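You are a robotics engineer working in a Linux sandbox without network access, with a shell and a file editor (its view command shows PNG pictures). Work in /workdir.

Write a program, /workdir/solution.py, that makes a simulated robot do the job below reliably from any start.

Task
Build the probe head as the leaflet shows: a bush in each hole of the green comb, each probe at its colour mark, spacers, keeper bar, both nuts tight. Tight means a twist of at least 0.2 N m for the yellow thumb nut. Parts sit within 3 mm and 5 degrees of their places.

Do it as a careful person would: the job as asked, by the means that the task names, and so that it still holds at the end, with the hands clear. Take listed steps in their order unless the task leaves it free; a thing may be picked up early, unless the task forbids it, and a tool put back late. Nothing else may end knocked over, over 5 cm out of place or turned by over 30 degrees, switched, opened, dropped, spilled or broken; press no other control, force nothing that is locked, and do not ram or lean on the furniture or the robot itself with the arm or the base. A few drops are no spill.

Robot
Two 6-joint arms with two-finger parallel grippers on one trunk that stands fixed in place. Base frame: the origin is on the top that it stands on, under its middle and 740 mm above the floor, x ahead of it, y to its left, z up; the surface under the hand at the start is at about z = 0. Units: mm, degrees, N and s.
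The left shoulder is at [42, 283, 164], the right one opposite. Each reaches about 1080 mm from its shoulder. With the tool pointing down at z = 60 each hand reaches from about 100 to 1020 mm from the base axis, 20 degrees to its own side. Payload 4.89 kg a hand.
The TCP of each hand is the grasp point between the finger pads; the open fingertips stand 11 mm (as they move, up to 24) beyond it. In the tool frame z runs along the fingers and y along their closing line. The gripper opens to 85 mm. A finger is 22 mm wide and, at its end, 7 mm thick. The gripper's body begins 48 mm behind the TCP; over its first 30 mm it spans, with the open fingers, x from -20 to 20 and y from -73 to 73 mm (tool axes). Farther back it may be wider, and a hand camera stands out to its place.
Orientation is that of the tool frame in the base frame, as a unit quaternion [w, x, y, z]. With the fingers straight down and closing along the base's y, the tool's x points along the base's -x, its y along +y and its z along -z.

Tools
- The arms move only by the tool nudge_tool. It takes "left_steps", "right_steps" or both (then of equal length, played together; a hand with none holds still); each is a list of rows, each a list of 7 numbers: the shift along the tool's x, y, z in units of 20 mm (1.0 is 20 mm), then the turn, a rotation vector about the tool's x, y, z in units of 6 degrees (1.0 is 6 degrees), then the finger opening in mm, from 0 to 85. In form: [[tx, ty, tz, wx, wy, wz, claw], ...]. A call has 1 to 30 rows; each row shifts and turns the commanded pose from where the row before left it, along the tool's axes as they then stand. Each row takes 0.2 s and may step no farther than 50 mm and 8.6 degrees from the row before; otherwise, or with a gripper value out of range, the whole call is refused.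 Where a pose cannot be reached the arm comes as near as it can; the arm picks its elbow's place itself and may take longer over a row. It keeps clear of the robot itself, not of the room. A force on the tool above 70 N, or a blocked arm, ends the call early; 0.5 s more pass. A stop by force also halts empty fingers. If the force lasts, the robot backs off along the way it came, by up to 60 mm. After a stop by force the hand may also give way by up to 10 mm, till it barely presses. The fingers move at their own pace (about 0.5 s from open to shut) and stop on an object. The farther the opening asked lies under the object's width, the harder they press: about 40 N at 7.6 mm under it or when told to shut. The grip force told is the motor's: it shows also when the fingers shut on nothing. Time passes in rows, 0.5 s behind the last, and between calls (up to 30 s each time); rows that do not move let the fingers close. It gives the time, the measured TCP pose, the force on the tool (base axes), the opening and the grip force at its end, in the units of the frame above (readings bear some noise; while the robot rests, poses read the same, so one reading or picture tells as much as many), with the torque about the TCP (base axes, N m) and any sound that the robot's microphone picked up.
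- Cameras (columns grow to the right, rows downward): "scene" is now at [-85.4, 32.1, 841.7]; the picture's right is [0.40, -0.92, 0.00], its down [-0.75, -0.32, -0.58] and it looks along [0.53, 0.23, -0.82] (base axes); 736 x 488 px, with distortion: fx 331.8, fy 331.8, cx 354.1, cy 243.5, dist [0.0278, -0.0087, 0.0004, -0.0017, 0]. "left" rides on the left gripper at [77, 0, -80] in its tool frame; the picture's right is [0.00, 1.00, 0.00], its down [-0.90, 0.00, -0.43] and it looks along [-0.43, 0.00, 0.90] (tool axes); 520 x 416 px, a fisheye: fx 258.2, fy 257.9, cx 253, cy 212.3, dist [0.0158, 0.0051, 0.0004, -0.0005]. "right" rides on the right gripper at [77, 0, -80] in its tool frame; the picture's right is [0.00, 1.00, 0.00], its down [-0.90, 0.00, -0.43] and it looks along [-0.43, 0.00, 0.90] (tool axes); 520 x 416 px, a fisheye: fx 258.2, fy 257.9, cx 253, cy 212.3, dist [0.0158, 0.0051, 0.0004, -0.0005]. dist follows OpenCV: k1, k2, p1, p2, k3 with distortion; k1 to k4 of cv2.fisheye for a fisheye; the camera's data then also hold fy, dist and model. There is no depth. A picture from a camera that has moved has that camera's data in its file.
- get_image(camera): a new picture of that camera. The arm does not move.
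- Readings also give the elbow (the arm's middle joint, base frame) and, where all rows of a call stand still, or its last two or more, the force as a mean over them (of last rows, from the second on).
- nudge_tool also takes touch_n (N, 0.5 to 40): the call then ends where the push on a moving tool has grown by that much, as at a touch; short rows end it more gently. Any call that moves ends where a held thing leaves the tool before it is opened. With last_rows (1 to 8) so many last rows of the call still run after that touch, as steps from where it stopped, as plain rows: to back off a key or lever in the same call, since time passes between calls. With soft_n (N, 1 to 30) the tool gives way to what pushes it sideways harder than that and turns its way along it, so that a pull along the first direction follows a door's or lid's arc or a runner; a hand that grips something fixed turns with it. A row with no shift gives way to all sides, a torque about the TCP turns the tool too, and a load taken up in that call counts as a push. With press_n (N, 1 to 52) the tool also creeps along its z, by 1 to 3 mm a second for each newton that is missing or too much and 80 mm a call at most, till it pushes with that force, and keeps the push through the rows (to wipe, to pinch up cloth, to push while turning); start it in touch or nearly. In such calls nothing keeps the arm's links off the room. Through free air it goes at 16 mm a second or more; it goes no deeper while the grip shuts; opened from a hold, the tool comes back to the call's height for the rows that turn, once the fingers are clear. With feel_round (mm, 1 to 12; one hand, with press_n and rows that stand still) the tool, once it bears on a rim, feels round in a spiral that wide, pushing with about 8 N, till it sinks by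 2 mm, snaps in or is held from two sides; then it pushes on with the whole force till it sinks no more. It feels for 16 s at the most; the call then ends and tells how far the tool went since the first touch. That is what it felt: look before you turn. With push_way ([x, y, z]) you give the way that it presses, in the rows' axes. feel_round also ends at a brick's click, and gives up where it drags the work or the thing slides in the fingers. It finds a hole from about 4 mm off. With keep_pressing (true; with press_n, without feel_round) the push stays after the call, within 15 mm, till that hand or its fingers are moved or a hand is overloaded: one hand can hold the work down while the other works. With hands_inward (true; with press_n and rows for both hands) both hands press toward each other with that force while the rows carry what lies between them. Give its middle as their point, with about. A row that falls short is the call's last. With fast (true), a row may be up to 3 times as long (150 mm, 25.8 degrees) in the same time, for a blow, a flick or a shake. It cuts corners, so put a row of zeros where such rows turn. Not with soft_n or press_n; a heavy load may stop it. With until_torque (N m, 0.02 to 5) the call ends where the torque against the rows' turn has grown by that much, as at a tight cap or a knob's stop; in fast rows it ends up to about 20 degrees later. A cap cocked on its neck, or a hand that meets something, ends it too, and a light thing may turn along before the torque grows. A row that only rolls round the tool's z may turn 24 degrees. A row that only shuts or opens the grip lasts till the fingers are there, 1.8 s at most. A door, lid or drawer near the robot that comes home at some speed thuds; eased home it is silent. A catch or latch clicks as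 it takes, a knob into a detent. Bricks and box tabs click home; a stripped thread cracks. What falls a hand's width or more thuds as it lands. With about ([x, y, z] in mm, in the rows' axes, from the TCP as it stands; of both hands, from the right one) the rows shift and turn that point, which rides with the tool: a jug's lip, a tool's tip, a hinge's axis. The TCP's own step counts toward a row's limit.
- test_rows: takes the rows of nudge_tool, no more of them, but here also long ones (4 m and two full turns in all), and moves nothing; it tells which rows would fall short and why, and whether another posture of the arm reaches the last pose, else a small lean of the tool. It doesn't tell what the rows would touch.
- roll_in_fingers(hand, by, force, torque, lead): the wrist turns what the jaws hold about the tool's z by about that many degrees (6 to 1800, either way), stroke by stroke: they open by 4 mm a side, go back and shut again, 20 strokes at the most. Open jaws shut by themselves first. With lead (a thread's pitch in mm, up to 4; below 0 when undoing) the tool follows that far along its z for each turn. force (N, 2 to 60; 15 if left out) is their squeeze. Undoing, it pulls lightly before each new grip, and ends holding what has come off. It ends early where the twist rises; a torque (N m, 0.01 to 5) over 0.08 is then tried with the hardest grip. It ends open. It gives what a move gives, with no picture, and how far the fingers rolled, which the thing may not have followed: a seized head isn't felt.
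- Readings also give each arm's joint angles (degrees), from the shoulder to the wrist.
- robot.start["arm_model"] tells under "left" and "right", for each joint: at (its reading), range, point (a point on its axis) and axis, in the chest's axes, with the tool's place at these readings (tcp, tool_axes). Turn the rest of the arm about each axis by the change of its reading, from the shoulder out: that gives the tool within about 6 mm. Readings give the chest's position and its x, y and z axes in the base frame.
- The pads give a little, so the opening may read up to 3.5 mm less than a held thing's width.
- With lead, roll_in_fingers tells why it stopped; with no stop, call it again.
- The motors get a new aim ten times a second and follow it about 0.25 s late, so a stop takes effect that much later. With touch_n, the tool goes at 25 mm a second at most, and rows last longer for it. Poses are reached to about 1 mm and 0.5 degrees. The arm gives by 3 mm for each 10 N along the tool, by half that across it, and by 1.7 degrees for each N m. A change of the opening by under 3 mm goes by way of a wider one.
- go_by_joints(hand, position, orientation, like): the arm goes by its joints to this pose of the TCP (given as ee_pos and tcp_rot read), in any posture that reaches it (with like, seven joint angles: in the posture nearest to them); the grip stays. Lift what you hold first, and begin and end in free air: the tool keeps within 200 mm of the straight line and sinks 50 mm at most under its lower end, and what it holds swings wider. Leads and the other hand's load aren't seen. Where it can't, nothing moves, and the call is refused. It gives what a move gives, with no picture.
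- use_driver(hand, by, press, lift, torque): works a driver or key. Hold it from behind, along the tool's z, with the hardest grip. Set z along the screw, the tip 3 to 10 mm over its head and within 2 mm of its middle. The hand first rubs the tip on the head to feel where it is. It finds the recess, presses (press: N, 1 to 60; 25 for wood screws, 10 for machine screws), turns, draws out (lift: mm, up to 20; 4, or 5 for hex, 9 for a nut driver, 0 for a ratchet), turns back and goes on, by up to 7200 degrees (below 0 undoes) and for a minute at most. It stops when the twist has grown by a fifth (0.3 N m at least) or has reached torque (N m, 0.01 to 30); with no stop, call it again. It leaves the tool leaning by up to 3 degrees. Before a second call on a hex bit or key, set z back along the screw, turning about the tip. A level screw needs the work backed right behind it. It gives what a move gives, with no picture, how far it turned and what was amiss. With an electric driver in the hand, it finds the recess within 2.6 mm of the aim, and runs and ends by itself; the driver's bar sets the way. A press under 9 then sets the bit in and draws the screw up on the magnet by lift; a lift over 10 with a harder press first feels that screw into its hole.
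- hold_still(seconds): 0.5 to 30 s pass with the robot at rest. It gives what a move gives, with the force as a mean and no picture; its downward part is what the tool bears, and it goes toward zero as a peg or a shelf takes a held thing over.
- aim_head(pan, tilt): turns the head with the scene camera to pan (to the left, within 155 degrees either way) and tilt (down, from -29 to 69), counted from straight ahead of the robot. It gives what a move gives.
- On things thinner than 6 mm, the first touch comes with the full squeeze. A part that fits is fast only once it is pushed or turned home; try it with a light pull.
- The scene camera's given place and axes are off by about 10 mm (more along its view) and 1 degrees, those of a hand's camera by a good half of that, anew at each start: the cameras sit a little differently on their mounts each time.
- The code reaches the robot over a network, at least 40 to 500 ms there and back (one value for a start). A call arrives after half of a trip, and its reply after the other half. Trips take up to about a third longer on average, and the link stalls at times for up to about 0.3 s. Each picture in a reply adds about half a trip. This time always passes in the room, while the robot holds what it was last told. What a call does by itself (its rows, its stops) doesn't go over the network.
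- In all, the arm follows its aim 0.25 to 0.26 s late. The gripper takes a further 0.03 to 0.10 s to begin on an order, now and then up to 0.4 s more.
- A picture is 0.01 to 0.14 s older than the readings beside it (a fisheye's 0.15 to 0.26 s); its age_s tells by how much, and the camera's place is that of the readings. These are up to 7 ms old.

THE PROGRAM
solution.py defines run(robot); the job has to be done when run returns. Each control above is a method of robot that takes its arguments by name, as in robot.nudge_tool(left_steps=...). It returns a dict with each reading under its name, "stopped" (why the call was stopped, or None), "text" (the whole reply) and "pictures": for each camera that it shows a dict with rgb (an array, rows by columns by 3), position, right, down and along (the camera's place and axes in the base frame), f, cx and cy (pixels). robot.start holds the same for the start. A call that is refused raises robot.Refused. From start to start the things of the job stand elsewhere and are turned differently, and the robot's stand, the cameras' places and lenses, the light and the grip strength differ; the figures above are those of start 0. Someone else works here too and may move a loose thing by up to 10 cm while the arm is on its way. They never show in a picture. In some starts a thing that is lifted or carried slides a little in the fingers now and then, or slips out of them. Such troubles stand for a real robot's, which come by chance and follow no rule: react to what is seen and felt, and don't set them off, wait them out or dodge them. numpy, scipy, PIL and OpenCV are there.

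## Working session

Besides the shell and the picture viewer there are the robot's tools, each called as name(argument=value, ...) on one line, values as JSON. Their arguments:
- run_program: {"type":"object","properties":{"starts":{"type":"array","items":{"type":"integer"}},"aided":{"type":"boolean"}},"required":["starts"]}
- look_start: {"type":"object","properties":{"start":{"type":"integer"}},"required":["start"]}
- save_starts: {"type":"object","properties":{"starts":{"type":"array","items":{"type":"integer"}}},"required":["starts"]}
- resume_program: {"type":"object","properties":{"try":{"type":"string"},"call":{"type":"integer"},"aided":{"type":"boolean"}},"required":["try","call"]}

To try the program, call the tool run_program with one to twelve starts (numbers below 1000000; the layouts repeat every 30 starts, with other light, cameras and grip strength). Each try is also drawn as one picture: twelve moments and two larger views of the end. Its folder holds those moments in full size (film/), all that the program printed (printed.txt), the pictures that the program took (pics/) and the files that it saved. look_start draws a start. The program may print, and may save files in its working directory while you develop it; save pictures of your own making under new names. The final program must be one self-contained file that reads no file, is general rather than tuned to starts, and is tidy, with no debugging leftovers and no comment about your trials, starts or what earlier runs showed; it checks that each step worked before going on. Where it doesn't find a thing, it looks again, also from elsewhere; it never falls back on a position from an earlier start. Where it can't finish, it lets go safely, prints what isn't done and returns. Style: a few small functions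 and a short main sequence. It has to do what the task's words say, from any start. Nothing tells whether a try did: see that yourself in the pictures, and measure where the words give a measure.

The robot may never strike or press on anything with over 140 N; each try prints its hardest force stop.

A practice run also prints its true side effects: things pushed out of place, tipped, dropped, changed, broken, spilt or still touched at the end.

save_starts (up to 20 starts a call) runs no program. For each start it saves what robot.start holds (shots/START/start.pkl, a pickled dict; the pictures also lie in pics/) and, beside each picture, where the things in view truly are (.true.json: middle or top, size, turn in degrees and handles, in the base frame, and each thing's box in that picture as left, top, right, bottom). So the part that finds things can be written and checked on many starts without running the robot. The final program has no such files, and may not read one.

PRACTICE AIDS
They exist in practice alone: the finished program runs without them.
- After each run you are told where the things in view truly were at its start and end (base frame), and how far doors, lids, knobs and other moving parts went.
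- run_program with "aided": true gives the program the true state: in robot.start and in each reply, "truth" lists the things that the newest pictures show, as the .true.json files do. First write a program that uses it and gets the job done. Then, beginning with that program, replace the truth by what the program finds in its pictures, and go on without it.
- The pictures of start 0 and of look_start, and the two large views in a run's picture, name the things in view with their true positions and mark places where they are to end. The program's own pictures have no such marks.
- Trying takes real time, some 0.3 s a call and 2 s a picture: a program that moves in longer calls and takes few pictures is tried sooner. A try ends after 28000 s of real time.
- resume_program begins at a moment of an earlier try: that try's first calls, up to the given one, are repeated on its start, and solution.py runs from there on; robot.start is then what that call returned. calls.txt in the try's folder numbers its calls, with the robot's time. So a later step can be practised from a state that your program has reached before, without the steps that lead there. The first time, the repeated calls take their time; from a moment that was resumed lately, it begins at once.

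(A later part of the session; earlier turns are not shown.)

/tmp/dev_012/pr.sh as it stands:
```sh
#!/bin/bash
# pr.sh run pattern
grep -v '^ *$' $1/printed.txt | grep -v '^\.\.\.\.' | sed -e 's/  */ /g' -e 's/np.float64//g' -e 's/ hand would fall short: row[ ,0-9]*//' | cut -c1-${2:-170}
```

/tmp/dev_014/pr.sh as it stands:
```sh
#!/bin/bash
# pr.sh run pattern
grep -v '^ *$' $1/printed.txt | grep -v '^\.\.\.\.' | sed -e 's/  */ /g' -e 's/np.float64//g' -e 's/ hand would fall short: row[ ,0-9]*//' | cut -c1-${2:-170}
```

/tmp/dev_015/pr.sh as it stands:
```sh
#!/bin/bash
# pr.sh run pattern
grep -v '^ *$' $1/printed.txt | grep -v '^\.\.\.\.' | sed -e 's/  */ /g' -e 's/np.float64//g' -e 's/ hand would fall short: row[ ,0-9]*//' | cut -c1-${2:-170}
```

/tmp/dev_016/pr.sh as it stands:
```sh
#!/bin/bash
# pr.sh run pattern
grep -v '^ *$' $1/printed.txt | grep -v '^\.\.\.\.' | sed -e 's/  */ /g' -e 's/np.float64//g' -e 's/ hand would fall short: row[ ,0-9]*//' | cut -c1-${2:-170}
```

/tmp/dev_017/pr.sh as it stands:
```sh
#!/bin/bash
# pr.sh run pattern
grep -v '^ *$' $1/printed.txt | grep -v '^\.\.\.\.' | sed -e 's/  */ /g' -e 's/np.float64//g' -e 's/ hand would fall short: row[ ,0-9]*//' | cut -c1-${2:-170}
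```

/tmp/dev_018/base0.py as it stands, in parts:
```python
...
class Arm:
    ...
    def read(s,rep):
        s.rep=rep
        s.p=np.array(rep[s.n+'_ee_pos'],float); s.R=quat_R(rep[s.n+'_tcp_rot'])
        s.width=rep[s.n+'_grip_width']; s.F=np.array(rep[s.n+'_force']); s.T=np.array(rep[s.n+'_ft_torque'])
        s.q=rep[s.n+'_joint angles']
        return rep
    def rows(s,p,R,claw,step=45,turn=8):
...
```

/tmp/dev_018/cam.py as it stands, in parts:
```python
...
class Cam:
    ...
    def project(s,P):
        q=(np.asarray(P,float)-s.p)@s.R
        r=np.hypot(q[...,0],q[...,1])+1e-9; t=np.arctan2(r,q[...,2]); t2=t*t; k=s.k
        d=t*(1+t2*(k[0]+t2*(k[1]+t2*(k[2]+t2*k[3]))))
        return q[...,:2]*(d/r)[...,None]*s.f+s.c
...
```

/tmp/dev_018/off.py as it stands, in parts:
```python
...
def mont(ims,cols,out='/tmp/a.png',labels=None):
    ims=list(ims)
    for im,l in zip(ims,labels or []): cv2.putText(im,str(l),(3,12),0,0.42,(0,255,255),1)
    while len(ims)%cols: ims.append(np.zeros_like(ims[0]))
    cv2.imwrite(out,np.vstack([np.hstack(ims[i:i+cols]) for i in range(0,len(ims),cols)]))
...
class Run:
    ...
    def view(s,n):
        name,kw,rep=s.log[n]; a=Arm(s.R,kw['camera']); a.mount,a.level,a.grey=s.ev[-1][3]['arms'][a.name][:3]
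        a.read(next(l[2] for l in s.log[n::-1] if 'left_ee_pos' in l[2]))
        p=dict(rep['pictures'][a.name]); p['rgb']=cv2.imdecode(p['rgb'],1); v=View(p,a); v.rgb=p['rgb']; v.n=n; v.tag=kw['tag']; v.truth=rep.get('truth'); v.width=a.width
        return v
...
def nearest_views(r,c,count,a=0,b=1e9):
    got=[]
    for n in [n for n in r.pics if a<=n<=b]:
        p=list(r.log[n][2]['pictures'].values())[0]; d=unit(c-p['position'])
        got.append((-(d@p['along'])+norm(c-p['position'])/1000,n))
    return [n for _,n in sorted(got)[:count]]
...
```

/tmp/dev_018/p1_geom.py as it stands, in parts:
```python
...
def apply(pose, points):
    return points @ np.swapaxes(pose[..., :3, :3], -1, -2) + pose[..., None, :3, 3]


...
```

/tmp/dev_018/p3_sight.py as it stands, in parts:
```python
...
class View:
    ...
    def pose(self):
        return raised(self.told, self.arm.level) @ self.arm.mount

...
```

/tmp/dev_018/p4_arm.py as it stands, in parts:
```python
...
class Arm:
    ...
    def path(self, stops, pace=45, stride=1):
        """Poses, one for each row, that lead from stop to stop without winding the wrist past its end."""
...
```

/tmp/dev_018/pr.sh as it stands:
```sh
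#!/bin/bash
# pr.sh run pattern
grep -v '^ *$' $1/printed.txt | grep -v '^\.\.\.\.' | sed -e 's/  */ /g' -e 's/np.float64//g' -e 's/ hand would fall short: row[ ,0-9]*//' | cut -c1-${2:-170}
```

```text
............................................................................................................................................................................................................................................................................................................................................................................................................................................................................................................................................................................................................................................................................................................................................................................................................................................................................................................................................................................................................................................................................................................................................................................................................................................................................................................................................................................................................................................................................................................................................................................................................................................................................................................................................................................................................................................................................................................................................................................

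start 63: the program ran to its end; ended at 1140 s after 561 calls; force stops 0; side effects: none; picture: runs/018_start63/film.png
truly, at the start (base frame, mm): green probe comb middle [288.0, 232.0, 49.0], turned 6.0 degrees; insulating bush middle [346.0, 568.0, 27.0], turned 98.0 degrees; red contact probe middle [368.0, -55.0, 50.0], turned -90.0 degrees; insulating bush middle [368.0, 465.0, 29.0], turned -90.0 degrees; black contact probe middle [428.0, -55.0, 50.0], turned -90.0 degrees; insulating bush middle [368.0, 405.0, 29.0], turned -90.0 degrees; red contact probe middle [368.0, -115.0, 50.0], turned -90.0 degrees; insulating bush middle [475.0, 503.0, 19.0], turned -117.0 degrees; black contact probe middle [428.0, -115.0, 50.0], turned -90.0 degrees; insulating bush middle [428.0, 465.0, 29.0], turned -90.0 degrees; red contact probe middle [368.0, -175.0, 50.0], turned -90.0 degrees; insulating bush middle [491.0, 406.0, 19.0], turned -142.0 degrees; black contact probe middle [428.0, -175.0, 50.0], turned -90.0 degrees; keeper bar middle [298.0, 505.0, 22.0], turned -90.0 degrees; steel spacer middle [106.0, 1.0, 12.0], turned 66.0 degrees; steel spacer middle [165.0, -124.0, 12.0], turned 161.0 degrees
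truly, at the end (base frame, mm): green probe comb middle [317.0, 202.0, 49.0], turned 6.0 degrees; red contact probe middle [372.0, 208.0, 62.0], turned -121.0 degrees; black contact probe middle [336.0, 204.0, 62.0], turned -107.0 degrees; red contact probe middle [229.0, 192.0, 62.0], turned -103.0 degrees; black contact probe middle [264.0, 196.0, 62.0], turned -110.0 degrees; red contact probe middle [300.0, 200.0, 62.0], turned -106.0 degrees; black contact probe middle [406.0, 211.0, 62.0], turned -105.0 degrees; keeper bar middle [317.0, 202.0, 84.0], turned -174.0 degrees; yellow thumb nut middle [445.0, 216.0, 96.0], turned -4.0 degrees; yellow thumb nut middle [190.0, 188.0, 96.0], turned 81.0 degrees; teal t-shirt middle [330.0, -528.0, 48.0], its own corners (two of the hem, then the upper outer ends) [[339.0, -622.0, 7.0], [312.0, -518.0, 6.0], [460.0, -609.0, 16.0], [271.0, -597.0, 5.0]], the middle of its top edge [363.0, -418.0, 9.0], 12% lying open; laundry bin middle [353.0, -520.0, 45.0], turned 0.0 degrees; probe kit board middle [358.0, -155.0, 27.0], turned -90.0 degrees; probe head leaflet middle [577.0, -72.0, 133.0], turned -91.0 degrees
gain, or is held from two sides; the commanded pose is now the measured one
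   #554 1039s ['screw_down'] roll_ z 120.5 [0.7 0.  1.2] fingers rolled: 1010.0 | strokes: 7
   #555 1108s ['screw_down'] roll_ z 116.8 [-0.7 -0.2 -0.3] fingers rolled: 1080.0 | strokes: 7
   #556 1131s ['screw_down'] roll_ z 116.5 [ 0.  -0.5  0.1] fingers rolled: 100.0 | strokes: 3 | stopped: the twist at the wrist rose to the torque asked for
#556 1131s screw_down ('[444.8 215.9 116.1] yaw 19 p 0.2 l 0.2', [-128, 128]) 
#559 1134s inspect nut [445.6 216.6  87.5] t0 s0.66 
The probe head is built.
#561 1140s cpu 118
.....................................................................................................................................................................................................................................................................................................................................................................................................................................................................................................................................................................................................................................................................................................................................................................................................................................................................................................................................................................................................................................................................................................................................................................................................................................................................................................................................................................................................................................................................................................................................................................................................................................................................................................................................................................................................................................................................................................................................................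.......................

start 64: the program ran to its end; ended at 1403 s after 639 calls; force stops 0; side effects: none; picture: runs/018_start64/film.png
truly, at the start (base frame, mm): green probe comb middle [262.0, 197.0, 49.0], turned 175.0 degrees; insulating bush middle [368.0, 475.0, 29.0], turned -90.0 degrees; red contact probe middle [368.0, -105.0, 50.0], turned -90.0 degrees; insulating bush middle [368.0, 415.0, 29.0], turned -90.0 degrees; black contact probe middle [428.0, -105.0, 50.0], turned -90.0 degrees; insulating bush middle [368.0, 355.0, 29.0], turned -90.0 degrees; red contact probe middle [368.0, -165.0, 50.0], turned -90.0 degrees; insulating bush middle [484.0, 487.0, 19.0], turned 144.0 degrees; black contact probe middle [428.0, -165.0, 50.0], turned -90.0 degrees; insulating bush middle [428.0, 415.0, 29.0], turned -90.0 degrees; red contact probe middle [368.0, -225.0, 50.0], turned -90.0 degrees; insulating bush middle [402.0, 296.0, 19.0], turned 88.0 degrees; black contact probe middle [428.0, -225.0, 50.0], turned -90.0 degrees; keeper bar middle [298.0, 455.0, 22.0], turned -90.0 degrees; steel spacer middle [133.0, -56.0, 12.0], turned -72.0 degrees; steel spacer middle [109.0, -199.0, 12.0], turned -68.0 degrees
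truly, at the end (base frame, mm): green probe comb middle [269.0, 155.0, 49.0], turned 174.0 degrees; insulating bush middle [322.0, 150.0, 47.0], turned -111.0 degrees; red contact probe middle [357.0, 147.0, 62.0], turned -112.0 degrees; insulating bush middle [357.0, 147.0, 47.0], turned -118.0 degrees; keeper bar middle [269.0, 155.0, 84.0], turned 174.0 degrees; steel spacer middle [396.0, 143.0, 68.0], turned -128.0 degrees; yellow thumb nut middle [141.0, 168.0, 96.0], turned 174.0 degrees; yellow thumb nut middle [396.0, 143.0, 96.0], turned -149.0 degrees; teal t-shirt middle [330.0, -578.0, 48.0], its own corners (two of the hem, then the upper outer ends) [[339.0, -672.0, 7.0], [312.0, -568.0, 6.0], [460.0, -659.0, 16.0], [271.0, -647.0, 5.0]], the middle of its top edge [363.0, -468.0, 9.0], 12% lying open; laundry bin middle [353.0, -570.0, 45.0], turned 0.0 degrees; probe kit board middle [358.0, -205.0, 27.0], turned -90.0 degrees; probe head leaflet middle [588.0, -105.0, 133.0], turned -90.0 degrees
n, or is held from two sides; the commanded pose is now the measured one
   #632 1292s ['screw_down'] roll_ z 120.7 [ 0.5  0.3 -0.3] fingers rolled: 980.0 | strokes: 6
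   #633 1361s ['screw_down'] roll_ z 116.6 [-0.5  0.7  0.3] fingers rolled: 1080.0 | strokes: 7
   #634 1392s ['screw_down'] roll_ z 116.0 [-0.4 -0.2  0.2] fingers rolled: 124.0 | strokes: 4 | stopped: the twist at the wrist rose to the torque asked for
#634 1392s screw_down ('[141.8 168.1 116.4] yaw 17 p 0.2 l -0.4', [-128, 128]) 
#637 1396s inspect nut [141.5 168.9  87. ] t0 s0.69 
The probe head is built.
#639 1402s cpu 131
............................................................................................................................................................................................................................................................................................................................................................................................................................................................................................................................................................................................................................................................................................................................................................................................................................................................................................................................................................................................................................................................................................................................................................................................................................................................................................................................................................................................................................................................................................................................................................................................................................................................................................................................................................................................................................................................................................................................................................................

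start 65: the program ran to its end; ended at 1089 s after 556 calls; force stops 0; side effects: none; picture: runs/018_start65/film.png
truly, at the start (base frame, mm): green probe comb middle [329.0, 218.0, 49.0], turned -102.0 degrees; insulating bush middle [368.0, 575.0, 29.0], turned -90.0 degrees; red contact probe middle [368.0, -5.0, 50.0], turned -90.0 degrees; insulating bush middle [368.0, 515.0, 29.0], turned -90.0 degrees; black contact probe middle [428.0, -5.0, 50.0], turned -90.0 degrees; insulating bush middle [368.0, 455.0, 29.0], turned -90.0 degrees; red contact probe middle [368.0, -65.0, 50.0], turned -90.0 degrees; insulating bush middle [461.0, 568.0, 29.0], turned -153.0 degrees; black contact probe middle [428.0, -65.0, 50.0], turned -90.0 degrees; insulating bush middle [428.0, 515.0, 29.0], turned -90.0 degrees; red contact probe middle [368.0, -125.0, 50.0], turned -90.0 degrees; insulating bush middle [475.0, 407.0, 19.0], turned 133.0 degrees; black contact probe middle [428.0, -125.0, 50.0], turned -90.0 degrees; keeper bar middle [298.0, 555.0, 22.0], turned -90.0 degrees; steel spacer middle [312.0, 14.0, 20.0], turned -37.0 degrees; steel spacer middle [241.0, -71.0, 8.0], turned 88.0 degrees
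truly, at the end (base frame, mm): green probe comb middle [328.0, 218.0, 49.0], turned -102.0 degrees; insulating bush middle [324.0, 200.0, 47.0], turned 124.0 degrees; red contact probe middle [333.0, 235.0, 62.0], turned -55.0 degrees; insulating bush middle [339.0, 270.0, 47.0], turned -55.0 degrees; black contact probe middle [324.0, 200.0, 62.0], turned -43.0 degrees; red contact probe middle [316.0, 165.0, 62.0], turned -42.0 degrees; insulating bush middle [309.0, 130.0, 47.0], turned 56.0 degrees; black contact probe middle [339.0, 270.0, 62.0], turned -30.0 degrees; red contact probe middle [348.0, 305.0, 62.0], turned -40.0 degrees; insulating bush middle [316.0, 165.0, 47.0], turned 20.0 degrees; black contact probe middle [309.0, 130.0, 62.0], turned -40.0 degrees; keeper bar middle [328.0, 218.0, 84.0], turned 78.0 degrees; steel spacer middle [301.0, 93.0, 68.0], turned -33.0 degrees; yellow thumb nut middle [355.0, 343.0, 96.0], turned 124.0 degrees; yellow thumb nut middle [301.0, 93.0, 96.0], turned 167.0 degrees; teal t-shirt middle [330.0, -478.0, 48.0], its own corners (two of the hem, then the upper outer ends) [[339.0, -572.0, 7.0], [312.0, -468.0, 6.0], [460.0, -559.0, 16.0], [271.0, -547.0, 5.0]], the middle of its top edge [363.0, -368.0, 9.0], 12% lying open
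rs again, or is held from two sides; the commanded pose is now the measured one
   #549 993s ['screw_down'] roll_ z 123.5 [-0.1  0.2 -0.5] fingers rolled: 1080.0 | strokes: 7
   #550 1060s ['screw_down'] roll_ z 119.0 [ 0.3  0.  -0.4] fingers rolled: 1080.0 | strokes: 7
   #551 1080s ['screw_down'] roll_ z 118.8 [0. 0. 0.] fingers rolled: 11.0 | strokes: 2 | stopped: the twist at the wrist rose to the torque asked for
#551 1080s screw_down ('[301.1  92.9 118.6] yaw 54 p -0.1 l 0.6', [-128, 128]) 
#554 1083s inspect nut [301.7  94.   86.9] t0 s0.64 
The probe head is built.
#556 1088s cpu 105
.........................................................................................................................................................................................................................................................................................................................................................................................................................................................................................................................................................................................................................................................................................................................................................................................................................................................................................................................................................................................................................................................................................................................................................................................................................................................................................................................................................................................................................................................................................................................................................................................................................................................................................................................................................................................................................................................................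...................................................................................................

start 97: the program ran to its end; ended at 1761 s after 842 calls; force stops 0; side effects: none; picture: runs/018_start97/film.png
truly, at the start (base frame, mm): green probe comb middle [286.0, 76.0, 49.0], turned -2.0 degrees; insulating bush middle [368.0, 475.0, 29.0], turned -90.0 degrees; red contact probe middle [368.0, -105.0, 50.0], turned -90.0 degrees; insulating bush middle [368.0, 415.0, 29.0], turned -90.0 degrees; black contact probe middle [428.0, -105.0, 50.0], turned -90.0 degrees; insulating bush middle [400.0, 296.0, 19.0], turned -141.0 degrees; red contact probe middle [368.0, -165.0, 50.0], turned -90.0 degrees; insulating bush middle [428.0, 475.0, 29.0], turned -90.0 degrees; black contact probe middle [428.0, -165.0, 50.0], turned -90.0 degrees; insulating bush middle [484.0, 400.0, 19.0], turned 50.0 degrees; red contact probe middle [368.0, -225.0, 50.0], turned -90.0 degrees; insulating bush middle [490.0, 325.0, 19.0], turned 46.0 degrees; black contact probe middle [428.0, -225.0, 50.0], turned -90.0 degrees; keeper bar middle [298.0, 455.0, 22.0], turned -90.0 degrees; steel spacer middle [263.0, -145.0, 20.0], turned 180.0 degrees; steel spacer middle [168.0, -165.0, 12.0], turned -78.0 degrees
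truly, at the end (base frame, mm): green probe comb middle [286.0, 77.0, 49.0], turned -1.0 degrees; insulating bush middle [376.0, 75.0, 47.0], turned -123.0 degrees; red contact probe middle [339.0, 75.0, 62.0], turned -120.0 degrees; insulating bush middle [232.0, 78.0, 47.0], turned -117.0 degrees; black contact probe middle [303.0, 76.0, 62.0], turned -114.0 degrees; insulating bush middle [303.0, 76.0, 47.0], turned -115.0 degrees; black contact probe middle [232.0, 78.0, 62.0], turned -114.0 degrees; insulating bush middle [339.0, 75.0, 47.0], turned 37.0 degrees; red contact probe middle [267.0, 77.0, 62.0], turned -104.0 degrees; insulating bush middle [267.0, 77.0, 47.0], turned 22.0 degrees; black contact probe middle [375.0, 75.0, 62.0], turned -104.0 degrees; keeper bar middle [286.0, 76.0, 84.0], turned -1.0 degrees; steel spacer middle [414.0, 74.0, 68.0], turned 154.0 degrees; yellow thumb nut middle [414.0, 74.0, 96.0], turned 90.0 degrees; yellow thumb nut middle [158.0, 80.0, 96.0], turned -96.0 degrees; teal t-shirt middle [331.0, -578.0, 48.0], its own corners (two of the hem, then the upper outer ends) [[339.0, -672.0, 7.0], [312.0, -567.0, 6.0], [460.0, -658.0, 16.0], [271.0, -647.0, 5.0]], the middle of its top edge [363.0, -468.0, 9.0], 12% lying open
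n, or is held from two sides; the commanded pose is now the measured one
   #834 1655s ['screw_down'] roll_ z 121.6 [-0.3 -0.7 -0.2] fingers rolled: 1080.0 | strokes: 7
   #835 1725s ['screw_down'] roll_ z 117.5 [ 0.2 -0.8 -0.1] fingers rolled: 1080.0 | strokes: 7
   #836 1744s ['screw_down'] roll_ z 117.5 [-0.5  0.   0.4] fingers rolled: 11.0 | strokes: 2 | stopped: the twist at the wrist rose to the torque asked for
#836 1744s screw_down ('[413.9  73.5 119.9] yaw -22 p 0.2 l 0.4', [-128, 128]) 
#839 1748s inspect nut [417.3  74.6  85.9] t0 s0.23 
The probe head is built.
#842 1761s cpu 193
.........................................................................................................................................................................................................................................................................................................................................................................................................................................................................................................................................................................................................................................................................................................................................................................................................................................................................................................................................................................................................................................................................................................................................................................................................................................................................................................................................................................................................................................................................................................................................................................................................................................................................................................................................................................................................................................................................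...................................................................................................

start 73: the program ran to its end; ended at 1355 s after 668 calls; force stops 0; side effects: none; picture: runs/018_start73/film.png
truly, at the start (base frame, mm): green probe comb middle [269.0, 195.0, 49.0], turned -171.0 degrees; insulating bush middle [368.0, 575.0, 29.0], turned -90.0 degrees; red contact probe middle [368.0, -5.0, 50.0], turned -90.0 degrees; insulating bush middle [368.0, 515.0, 29.0], turned -90.0 degrees; black contact probe middle [428.0, -5.0, 50.0], turned -90.0 degrees; insulating bush middle [349.0, 409.0, 27.0], turned -48.0 degrees; red contact probe middle [368.0, -65.0, 50.0], turned -90.0 degrees; insulating bush middle [428.0, 575.0, 29.0], turned -90.0 degrees; black contact probe middle [428.0, -65.0, 50.0], turned -90.0 degrees; insulating bush middle [428.0, 515.0, 29.0], turned -90.0 degrees; red contact probe middle [368.0, -125.0, 50.0], turned -90.0 degrees; insulating bush middle [461.0, 453.0, 29.0], turned -128.0 degrees; black contact probe middle [428.0, -125.0, 50.0], turned -90.0 degrees; keeper bar middle [298.0, 555.0, 22.0], turned -90.0 degrees; steel spacer middle [329.0, -9.0, 20.0], turned -23.0 degrees; steel spacer middle [224.0, -27.0, 12.0], turned -76.0 degrees
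truly, at the end (base frame, mm): green probe comb middle [281.0, 182.0, 49.0], turned -172.0 degrees; red contact probe middle [369.0, 196.0, 62.0], turned -126.0 degrees; black contact probe middle [263.0, 180.0, 62.0], turned -111.0 degrees; red contact probe middle [226.0, 174.0, 62.0], turned -111.0 degrees; black contact probe middle [192.0, 169.0, 62.0], turned -112.0 degrees; red contact probe middle [297.0, 184.0, 62.0], turned -110.0 degrees; black contact probe middle [333.0, 191.0, 62.0], turned -111.0 degrees; keeper bar middle [280.0, 182.0, 84.0], turned -172.0 degrees; yellow thumb nut middle [407.0, 201.0, 96.0], turned -150.0 degrees; yellow thumb nut middle [154.0, 163.0, 96.0], turned 148.0 degrees; teal t-shirt middle [331.0, -478.0, 48.0], its own corners (two of the hem, then the upper outer ends) [[339.0, -572.0, 7.0], [312.0, -467.0, 6.0], [460.0, -558.0, 16.0], [271.0, -547.0, 5.0]], the middle of its top edge [363.0, -368.0, 9.0], 12% lying open; laundry bin middle [353.0, -470.0, 45.0], turned 0.0 degrees; probe kit board middle [358.0, -105.0, 27.0], turned -90.0 degrees
again, or is held from two sides; the commanded pose is now the measured one
   #661 1253s ['screw_down'] roll_ z 122.9 [-0.4  0.  -0.1] fingers rolled: 990.0 | strokes: 7
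   #662 1312s ['screw_down'] roll_ z 119.8 [0.1 0.9 0.6] fingers rolled: 900.0 | strokes: 6
   #663 1346s ['screw_down'] roll_ z 118.9 [ 0.7  0.4 -0.2] fingers rolled: 299.0 | strokes: 4 | stopped: the twist at the wrist rose to the torque asked for
#663 1346s screw_down ('[153.9 163.5 118.2] yaw 35 p 0.2 l -0.7', [-128, 128]) 
#666 1349s inspect nut [154.3 164.2  86.7] t0 s0.71 
The probe head is built.
#668 1355s cpu 172
............................................................................................................................................................................................................................................................................................................................................................................................................................................................................................................................................................................................................................................................................................................................................................................................................................................................................................................................................................................................................................................................................................................................................................................................................................................................................................................................................................................................................................................................................................................................................................................................................................................................................................................................................................................................................................................................................................................................................................................

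start 74: the program ran to its end; ended at 1496 s after 730 calls; force stops 0; side effects: none; picture: runs/018_start74/film.png
truly, at the start (base frame, mm): green probe comb middle [223.0, 155.0, 49.0], turned 164.0 degrees; insulating bush middle [363.0, 566.0, 29.0], turned -90.0 degrees; red contact probe middle [368.0, -5.0, 50.0], turned -90.0 degrees; insulating bush middle [362.0, 506.0, 29.0], turned -90.0 degrees; black contact probe middle [428.0, -5.0, 50.0], turned -90.0 degrees; insulating bush middle [404.0, 349.0, 19.0], turned -159.0 degrees; red contact probe middle [368.0, -65.0, 50.0], turned -90.0 degrees; insulating bush middle [461.0, 579.0, 19.0], turned -26.0 degrees; black contact probe middle [428.0, -65.0, 50.0], turned -90.0 degrees; insulating bush middle [457.0, 479.0, 28.0], turned -10.0 degrees; red contact probe middle [368.0, -125.0, 50.0], turned -90.0 degrees; insulating bush middle [454.0, 354.0, 19.0], turned 25.0 degrees; black contact probe middle [428.0, -125.0, 50.0], turned -90.0 degrees; keeper bar middle [293.0, 546.0, 22.0], turned -90.0 degrees; steel spacer middle [160.0, -28.0, 12.0], turned -15.0 degrees; steel spacer middle [300.0, -100.0, 20.0], turned 139.0 degrees
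truly, at the end (base frame, mm): green probe comb middle [222.0, 154.0, 49.0], turned -177.0 degrees; red contact probe middle [241.0, 155.0, 62.0], turned -131.0 degrees; black contact probe middle [203.0, 153.0, 62.0], turned -120.0 degrees; red contact probe middle [312.0, 159.0, 62.0], turned -131.0 degrees; black contact probe middle [277.0, 157.0, 62.0], turned -116.0 degrees; red contact probe middle [169.0, 151.0, 62.0], turned 48.0 degrees; black contact probe middle [132.0, 148.0, 62.0], turned -40.0 degrees; keeper bar middle [222.0, 154.0, 84.0], turned -177.0 degrees; steel spacer middle [350.0, 161.0, 68.0], turned 114.0 degrees; yellow thumb nut middle [350.0, 161.0, 96.0], turned 136.0 degrees; yellow thumb nut middle [95.0, 146.0, 96.0], turned 41.0 degrees; teal t-shirt middle [330.0, -478.0, 48.0], its own corners (two of the hem, then the upper outer ends) [[339.0, -572.0, 7.0], [312.0, -468.0, 6.0], [460.0, -559.0, 16.0], [271.0, -547.0, 5.0]], the middle of its top edge [363.0, -368.0, 9.0], 12% lying open; laundry bin middle [353.0, -470.0, 45.0], turned 0.0 degrees; probe kit board middle [358.0, -105.0, 27.0], turned -90.0 degrees
ew_down'] roll_ z 122.1 [-0.1  0.8  0.6] fingers rolled: 1110.0 | strokes: 7
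   #722 1455s ['screw_down'] roll_ z 118.4 [0.5 0.8 0.3] fingers rolled: 992.0 | strokes: 7
   #723 1468s ['screw_down'] roll_ z 117.9 [ 0.3  0.2 -0.6] fingers rolled: 90.0 | strokes: 2
   #724 1480s ['screw_down'] roll_ z 118.1 [ 0.3 -0.5  0.6] fingers rolled: 1.0 | strokes: 2 | stopped: the twist at the wrist rose to the torque asked for
#724 1480s screw_down ('[ 94.1 146.4 118.9] yaw -161 p -0.6 l -0.1', [-128, 128]) 
#727 1482s inspect nut [ 94.7 145.4  86.8] t0 s0.74 
The probe head is built.
#730 1496s cpu 222
......................................................................................................................................................................................................................................................................................................................................................................................................................................................................................................................................................................................................................................................................................................................................................................................................................................................................................................................................................................................................................................................................................................................................................................................................................................................................................................................................................................................................................................................................................................................................................................................................................................................................................................................................................................................................................................................................................................................................................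......................

start 78: the program ran to its end; ended at 1477 s after 702 calls; force stops 0; side effects: none; picture: runs/018_start78/film.png
truly, at the start (base frame, mm): green probe comb middle [317.0, 76.0, 49.0], turned -152.0 degrees; insulating bush middle [368.0, 475.0, 29.0], turned -90.0 degrees; red contact probe middle [368.0, -105.0, 50.0], turned -90.0 degrees; insulating bush middle [368.0, 415.0, 29.0], turned -90.0 degrees; black contact probe middle [428.0, -105.0, 50.0], turned -90.0 degrees; insulating bush middle [368.0, 355.0, 29.0], turned -90.0 degrees; red contact probe middle [368.0, -165.0, 50.0], turned -90.0 degrees; insulating bush middle [428.0, 475.0, 29.0], turned -90.0 degrees; black contact probe middle [428.0, -165.0, 50.0], turned -90.0 degrees; insulating bush middle [477.0, 419.0, 19.0], turned 125.0 degrees; red contact probe middle [368.0, -225.0, 50.0], turned -90.0 degrees; insulating bush middle [393.0, 310.0, 27.0], turned 68.0 degrees; black contact probe middle [428.0, -225.0, 50.0], turned -90.0 degrees; keeper bar middle [298.0, 455.0, 22.0], turned -90.0 degrees; steel spacer middle [237.0, -119.0, 8.0], turned -98.0 degrees; steel spacer middle [298.0, -165.0, 20.0], turned -90.0 degrees
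truly, at the end (base frame, mm): green probe comb middle [316.0, 75.0, 49.0], turned -152.0 degrees; insulating bush middle [300.0, 68.0, 47.0], turned -91.0 degrees; red contact probe middle [332.0, 84.0, 62.0], turned -85.0 degrees; insulating bush middle [397.0, 117.0, 47.0], turned -85.0 degrees; black contact probe middle [237.0, 34.0, 62.0], turned -86.0 degrees; insulating bush middle [365.0, 100.0, 47.0], turned -85.0 degrees; red contact probe middle [397.0, 117.0, 62.0], turned -84.0 degrees; insulating bush middle [332.0, 84.0, 47.0], turned -88.0 degrees; black contact probe middle [364.0, 100.0, 62.0], turned -73.0 degrees; insulating bush middle [238.0, 33.0, 47.0], turned 140.0 degrees; red contact probe middle [268.0, 50.0, 62.0], turned -73.0 degrees; insulating bush middle [268.0, 50.0, 47.0], turned 5.0 degrees; black contact probe middle [300.0, 68.0, 62.0], turned -77.0 degrees; keeper bar middle [316.0, 75.0, 84.0], turned -153.0 degrees; steel spacer middle [203.0, 16.0, 68.0], turned -40.0 degrees; steel spacer middle [429.0, 135.0, 68.0], turned -87.0 degrees
, or is held from two sides; the commanded pose is now the measured one
   #695 1374s ['screw_down'] roll_ z 121.7 [-0.5 -0.1 -0.3] fingers rolled: 1020.0 | strokes: 7
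   #696 1433s ['screw_down'] roll_ z 118.4 [-0.1 -0.1  0.5] fingers rolled: 900.0 | strokes: 6
   #697 1468s ['screw_down'] roll_ z 117.5 [-0.2  1.   0. ] fingers rolled: 264.0 | strokes: 4 | stopped: the twist at the wrist rose to the torque asked for
#697 1468s screw_down ('[203.1  16.2 117. ] yaw 50 p -1.0 l -0.0', [-128, 128]) 
#700 1471s inspect nut [203.2  16.2  87.2] t0 s0.67 
The probe head is built.
#702 1476s cpu 155
............................................................................................................................................................................................................................................................................................................................................................................................................................................................................................................................................................................................................................................................................................................................................................................................................................................................................................................................................................................................................................................................................................................................................................................................................................................................................................................................................................................................................................................................................................................................................................................................................................................................................................................................................................................................................................................................................................................................................................................
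```

```bash
cd /workdir; for s in 54 55 58 50 60 63 64 65 97 73 74 78; do echo "== $s"; dev/pr.sh runs/018_start$s 150 | grep -E "Trying again|Not done|screw_again " | sort | uniq -c | sort -rn | head -12; done; ls runs/018_start54 runs/018_start54/film
```

```text
== 54
== 55
      1 Trying again: the right hand cannot get at the nut.
      1 Trying again: the left hand was stopped on its way.
== 58
      2 Trying again: the right hand was stopped on its way.
      1 Trying again: the right hand cannot get at the nut.
      1 Trying again: the nut is not where it was seen.
      1 Trying again: the left hand was stopped on its way.
== 50
      3 Trying again: the spacer slipped out of the fingers.
      2 Trying again: the spacer is not where it was seen.
      1 Trying again: the red probe slipped out of the fingers.
      1 Trying again: the nut did not go in.
== 60
      1 Trying again: the spacer is not where it was seen.
== 63
== 64
      1 Trying again: the right hand cannot get at the nut.
      1 Trying again: the left hand cannot get at the nut.
== 65
== 97
      2 Trying again: the right hand cannot get at the nut.
      2 Trying again: the left hand cannot get at the nut.
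      1 Trying again: the keeper bar did not go in.
      1 Trying again: something is in the way of the keeper bar.
== 73
      1 Trying again: the spacer is not where it was seen.
      1 Trying again: the right hand cannot get at the spacer.
      1 Trying again: the nut is not where it was seen.
      1 Trying again: the left hand cannot get at the spacer.
== 74
      2 Trying again: the red probe slipped out of the fingers.
      1 Trying again: the right hand cannot get at the nut.
      1 Trying again: the bush did not go in.
      1 Trying again: the black probe slipped out of the fingers.
== 78
      1 Trying again: the right hand cannot get at the nut.
      1 Trying again: the nut slipped out of the fingers.
      1 Trying again: the nut is not where it was seen.
      1 Trying again: the left hand cannot get at the nut.
runs/018_start54:
calls.txt
events.pkl
film
film.png
log.pkl
pics
printed.txt
solution.py

runs/018_start54/film:
00_0s.png
01_41s.png
02_66s.png
03_131s.png
04_174s.png
05_245s.png
06_307s.png
07_449s.png
08_562s.png
09_846s.png
10_995s.png
11_1168s.png
```

View /workdir/runs/018_start97/film.png

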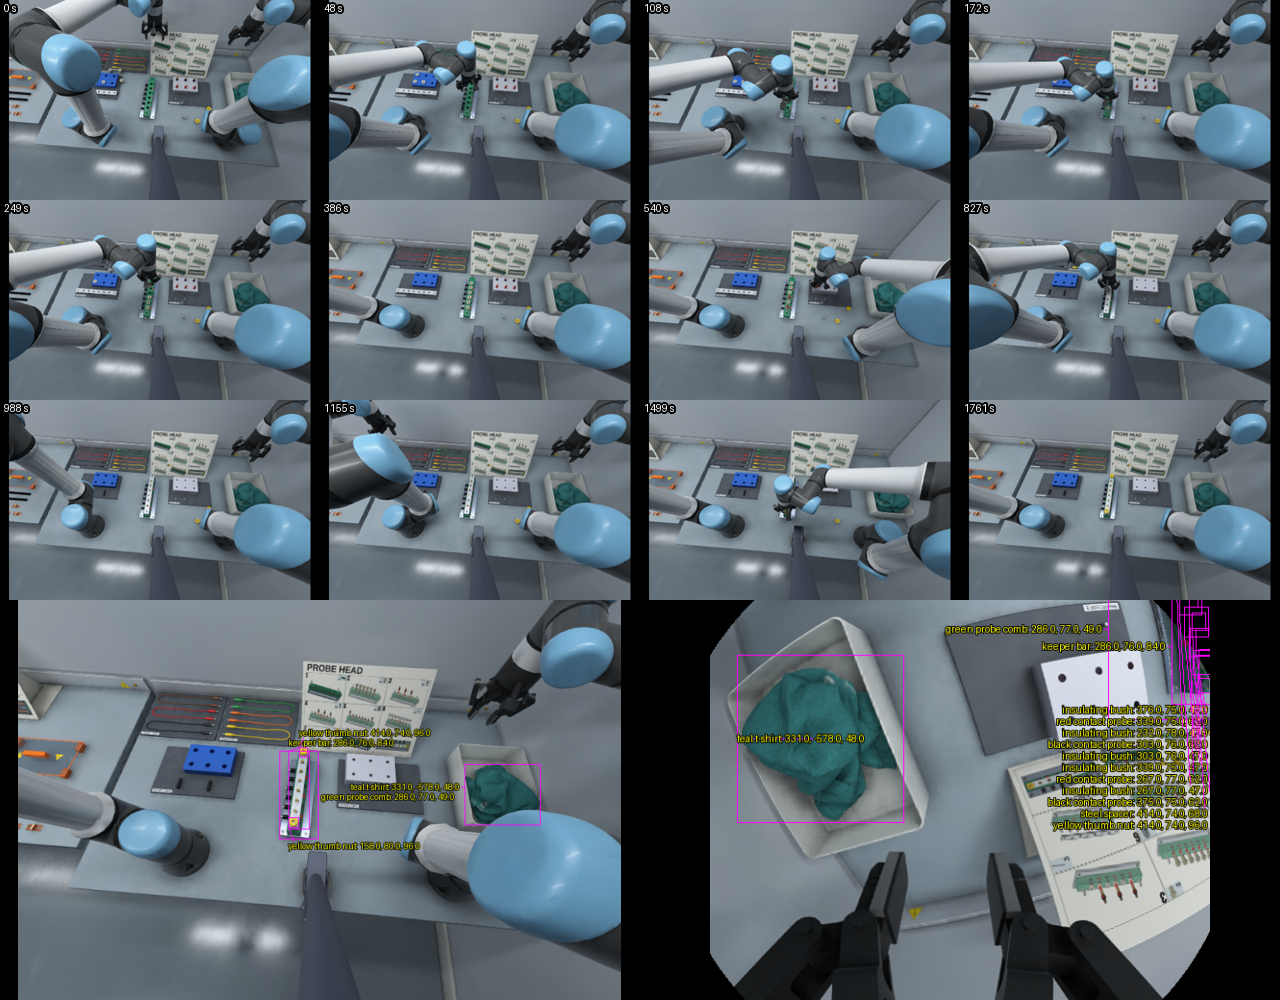

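```bash
cd /workdir; rm -f /tmp/a.png; cat > /tmp/chk.py <<'E'
exec(open('/workdir/dev/off.py').read())
import os,sys
ims=[];labs=[]
for f in sorted(glob.glob('/workdir/runs/%s_*'%sys.argv[1])):
    r=Run(os.path.basename(f)); adds=[e[0] for e in r.ev if e[1]=='add' and e[2]=='out']
    if len(adds)<17: continue
    comb=r.comb(adds[12]); rows=[]
    for a,z,h in ((adds[11]-3,adds[13],70),(adds[16]-5,10**6,88)):
        ns=nearest_views(r,comb.pose[:3,3]+(0,0,60),1 ,a,z); v=r.view(ns[0])
        X,Y=np.meshgrid(np.arange(-165,165,0.5),np.arange(45,-45,-0.5)); pts=apply(comb.pose,np.dstack([X,Y,X*0+h]).reshape(-1,3))
        rows.append(cv2.remap(v.rgb[...,::-1].copy(),v.project(pts).reshape(*X.shape,2).astype(np.float32),None,cv2.INTER_CUBIC))
    ims.append(rows[0]); labs.append(os.path.basename(f))
mont(ims,2,labels=labs)
E
OMP_NUM_THREADS=1 python /tmp/chk.py 018; for s in 55 58; do echo "=== $s"; dev/pr.sh runs/018_start$s 300 | grep -B3 -A2 "stopped on its way"; done; echo === 97;  dev/pr.sh runs/018_start97 200 | grep -v "test \[" | awk '/= keeper bar/{f=1} f' | grep -v look_closely | head -90
```

```text
=== 55
 #501 test ['examine']: left(row 26: the arm would meet the other arm; short by 18.0 mm and 0.0 degrees; another posture of the arm rea
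 #502 test ['examine']: left(row 28: the arm would meet the other arm; short by 44.0 mm and 0.0 degrees; no clear posture reaches the last pose
 #505 868s ['examine'] nudge z 153.6 [0.4 0. 0.6] left hand out of reach, approached as far as the arm can: row 25 (row 25: the arm would meet the other arm; short by 9.0 mm and 0.0 degrees)
Trying again: the left hand was stopped on its way.
#512 879s inspect None 
#532 895s survey nu79(254,-290) (11 cpu)
=== 58
#202 307s inspect bush [374. 182. 28.6] t0 s0.82 
#202 307s add =========== red probe -90
 #246 370s ['survey'] nudge z 183.6 [-0.2 -0.9 0.9] right hand out of reach, approached as far as the arm can: row 10 (row 10: the arm would meet the robot's body; short by 4.0 mm and 0.0 degrees)
Trying again: the right hand was stopped on its way.
#253 381s inspect None 
#262 391s survey (16 cpu)
 #288 432s ['survey'] nudge z 180.9 [-0.6 -0.3 -0.2] right hand out of reach, approached as far as the arm can: row 10 (row 10: the arm would meet the robot's body; short by 4.0 mm and 0.0 degrees)
Trying again: the right hand was stopped on its way.
#295 443s inspect None 
#304 453s survey (14 cpu)
--
 #629 test ['examine']: left(row 27: the arm would meet the other arm; short by 21.0 mm and 0.0 degrees; no clear posture reaches the last 
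 #630 test ['examine']: left(row 27: the arm would meet the other arm; short by 14.0 mm and 0.0 degrees; no clear posture reaches the last 
 #633 1115s ['examine'] nudge z 183.0 [ 0.5 0.7 -0.3] left hand out of reach, approached as far as the arm can: row 22 (row 22: the arm would meet the other arm; short by 31.0 mm and 0.0 degrees)
Trying again: the left hand was stopped on its way.
#640 1128s inspect None 
#661 1141s survey nu76(244,-319) (10 cpu)
=== 97
#441 764s add =========== keeper bar 0
#443 770s examine 
#445 770s pick ('left', 'keeper bar [296.7 455.5 24.9] t1 s0.85', '[296.7 458.2 52. ] yaw 90 p -10.0 l 0.0')
#454 790s pick ('held [-1.1 -0. 28.1] r [ 0. -10.1 0. ] s0.00', 29.8) 
#458 801s look_at_held held [-1.8 -0.3 27.9] r [ 0. -10.1 0.1] s0.88 
#461 804s look_at_held held [-1.8 -0.3 27.9] r [ 0. -10.1 0.1] s0.80 
 #462 808s ['aim'] nudge z 131.4 [0.7 0.4 0.7] stopped in row 15 (left hand): TOUCH
Trying again: something is in the way of the keeper bar.
#466 812s look_at_held held [-1.8 -0.3 28. ] r [ 0.1 -10.3 0.1] s0.77 
#468 817s look_at_held held [-1.9 -0.3 28. ] r [ 0.1 -10.4 0.1] s0.89 
#470 819s look_at_held held [-1.9 -0.3 28. ] r [ 0.1 -10.3 0.1] s0.89 
#472 821s look_at_held held [-1.9 -0.3 28. ] r [ 0.1 -10.4 0.2] s0.89 
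#474 823s look_at_held held [-1.9 -0.3 28. ] r [ 0.2 -10.4 0.1] s0.90 
#475 825s aim ('[287.5 78.2 131.1] yaw -2 p -10.2 l 0.0', '[284.7 76.8 0. ] t0 s0.48') 
 #476 826s ['insert'] nudge z 127.0 [0. 0.4 0. ] stopped in row 4 (left hand): TOUCH
 #477 834s ['insert'] nudge z 109.2 [-0.2 -0.7 1.9] the left tool went since the first touch: [-0.2, -1.3, -17.7] | stopped in row 5 (left hand): it sank and bears again, or is held from two sides; th
 #478 835s ['insert'] nudge z 109.2 [ 0.8 0.3 -0.3] stopped in row 2 (left hand): TOUCH
#488 850s inspect None 
#500 867s survey ke53(286,77) (14 cpu)
#500 867s examine 
#502 867s pick ('left', 'keeper bar [287. 78. 83.7] t1 s0.53', '[287. 77.9 109.3] yaw -2 p 0.0 l 0.0')
#511 894s pick ('held [-0.3 0. 25.8] r [ 0. -0.1 0. ] s0.00', 29.7) 
#514 896s look_at_held held [-0.2 -0.3 26. ] r [ 0. -0.2 -0. ] s0.81 
#516 901s look_at_held held [-0.2 -0.3 26. ] r [ 0.1 -0.2 -0. ] s0.82 
#517 903s aim ('[284.2 78.5 130. ] yaw -2 p -0.2 l 0.1', '[284.6 76.8 0. ] t0 s0.53') 
 #518 905s ['insert'] nudge z 125.3 [ 0.2 -0.4 -1.9] stopped in row 4 (left hand): TOUCH
 #519 910s ['insert'] nudge z 116.9 [-0.5 -0.2 -0.1] the left tool went since the first touch: [1.5, -0.6, -7.8] | stopped in row 5 (left hand): it sank and bears again, or is held from two sides; the
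 #520 911s ['insert'] nudge z 116.9 [-0.1 0.1 -0.8] stopped in row 2 (left hand): TOUCH
Trying again: the keeper bar did not go in.
#524 915s look_at_held held [ 0.2 -0.3 26. ] r [0.1 2.2 0. ] s0.83 
#526 920s look_at_held held [ 0.1 -0.3 26.1] r [0.2 2.2 0. ] s0.81 
#528 922s look_at_held held [ 0.2 -0.3 26.1] r [0.2 2.2 0. ] s0.81 
#530 924s look_at_held held [ 0.1 -0.3 26.1] r [0.2 2.2 0. ] s0.80 
#531 926s aim ('[281.7 77.9 130.1] yaw -2 p 2.1 l -0.1', '[283.5 76.4 0. ] t0 s0.58') 
 #532 927s ['insert'] nudge z 125.1 [ 0.5 0. -0.4] stopped in row 3 (left hand): TOUCH
 #533 932s ['insert'] nudge z 107.5 [ 0.2 -0.6 0.6] the left tool went since the first touch: [1.9, -0.5, -17.6] | stopped in row 5 (left hand): it sank and bears again, or is held from two sides; the
 #534 934s ['insert'] nudge z 107.5 [ 0.5 0.5 -0.5] stopped in row 2 (left hand): TOUCH
#544 948s inspect None 
#556 966s survey ke53(286,78) (14 cpu)
#559 993s examine 
#561 993s pick ('right', 'keeper bar [286.1 78.4 83.7] t1 s0.53', '[286.1 78.3 109.3] yaw 178 p 0.0 l 0.0')
#571 1012s pick ('held [-0.5 0. 25.1] r [0. 0. 0.] s0.00', 29.9) 
#574 1019s look_at_held held [-0.3 0.1 26.1] r [-0. 0.4 0. ] s0.82 
#577 1022s look_at_held held [-0.3 0. 26. ] r [-0. 0.3 -0. ] s0.77 
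#579 1027s look_at_held held [-0.3 -0.1 26.2] r [-0. 0.4 -0.1] s0.83 
#581 1029s look_at_held held [-0.3 0. 26.1] r [-0.1 0.3 0. ] s0.83 
#582 1031s aim ('[285.8 75.6 128.3] yaw -2 p 0.2 l -0.3', '[285.3 76.1 0. ] t0 s0.47') 
 #583 1033s ['insert'] nudge z 123.5 [ 0.3 0.1 -1.3] stopped in row 6 (right hand): TOUCH
 #584 1038s ['insert'] nudge z 106.3 [-0.2 0.2 -0.4] the right tool went since the first touch: [-0.2, -0.2, -5.6] | stopped in row 5 (right hand): it sank and bears again, or is held from two sides; 
#588 1042s inspect keeper bar [285.5 75.8 81.8] t0 s0.57 
#588 1042s add =========== nut -128
#592 1050s examine ('nut [ 242.9 -329.5 0.4] t0 s0.78', 'nut [ 243.2 -329. 0.7] t0 s0.77') 
Trying again: the right hand cannot get at the nut.
#599 1066s inspect None 
#608 1078s survey nu79(149,-248) nu72(242,-329) (11 cpu)
#611 1093s examine ('nut [ 149.4 -248.5 0. ] t0 s0.80', 'nut [ 150.1 -247.6 -0. ] t0 s0.72') 
Trying again: the right hand cannot get at the nut.
#618 1106s inspect None 
#627 1119s survey nu73(242,-329) nu72(149,-247) (8 cpu)
#647 1130s examine (10 cpu)
Trying again: the left hand cannot get at the nut.
#655 1167s inspect None 
#664 1183s survey nu72(149,-247) nu73(242,-329) (13 cpu)
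#682 1183s examine 
Trying again: the left hand cannot get at the nut.
#721 1235s inspect None 
#730 1250s survey nu73(242,-329) nu72(149,-247) (12 cpu)
#735 1273s examine ('nut [ 242.9 -329.3 0.7] t0 s0.73', 'nut [ 243.1 -329.2 1. ] t0 s0.76') 
#737 1273s pick ('right', 'nut [ 243.1 -329.2 1. ] t0 s0.76', '[ 248.1 -329.5 33.3] yaw -4 p -20.0 l 0.0')
#746 1288s pick ('held [-5.4 0. 31.2] r [ 0. -19.7 0. ] s0.00', 25.3) 
#746 1288s put_down (1, array([190., -40., 0.]), (1.0))
#749 1294s look_at_held held [-5.5 0.1 31.5] r [ 0. -19.7 0. ] s0.54 
 #751 1303s ['put_down'] nudge z 31.8 [0.1 0.3 0.4] stopped in row 3 (right hand): TOUCH
#757 1311s examine ('nut [190. -40. 0.] t0 s0.90', 'nut [188.7 -42. -0.5] t0 s0.73') 
#759 1311s pick ('right', 'nut [188.7 -42. -0.5] t0 s0.73', '[188.7 -42. 29.5] yaw 55 p 0.0 l 0.0')
#767 1324s pick ('held [ 0.9 -0. 30.1] r [ 0. -0. 0.] s0.00', 26.1) 
#770 1329s look_at_held held [ 0.9 -0.1 30.1] r [ 0. -0. 0.] s0.47 
#772 1333s look_at_held held [ 0.9 -0.2 30. ] r [ 0. -0. 0.] s0.55 
#774 1335s look_at_held held [ 0.9 -0.2 30. ] r [ 0. -0. 0.] s0.54 
#775 1337s aim ('[159.1 82. 133.3] yaw -2 p -0.1 l -0.3', '[286.4 76.1 0. ] t0 s0.53') 
 #776 1339s ['insert'] nudge z 125.8 [-0.8 0.5 -0.5] stopped in row 7 (right hand): TOUCH
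 #777 1344s ['insert'] nudge z 124.1 [ 0.6 -0.1 0. ] the right tool went since the first touch: [0.0, 0.0, 0.0] | stopped in row 5 (right hand): it sank and bears again, or is held from two sides; the
 #778 1404s ['screw_down'] roll_ z 119.9 [-0.1 0.1 0.4] fingers rolled: 990.0 | strokes: 7
 #779 1463s ['screw_down'] roll_ z 118.2 [-0.8 -0.1 -0.3] fingers rolled: 900.0 | strokes: 6
 #780 1498s ['screw_down'] roll_ z 117.5 [-0.2 -0.3 -0.6] fingers rolled: 299.0 | strokes: 4 | stopped: the twist at the wrist rose to the torque asked for
#780 1498s screw_down ('[158.2 79.8 118. ] yaw 16 p 0.0 l 0.3', [-128]) 
#783 1502s inspect nut [157.9 80.1 87.9] t0 s0.62 
#783 1502s add =========== nut 128
#787 1508s examine ('nut [ 149.3 -247.9 0.3] t0 s0.73', 'nut [ 150.2 -247.5 0.2] t0 s0.71') 
#789 1508s pick ('right', 'nut [ 150.2 -247.5 0.2] t0 s0.71', '[ 153.8 -244. 32.5] yaw 44 p -20.0 l 0.0')
```

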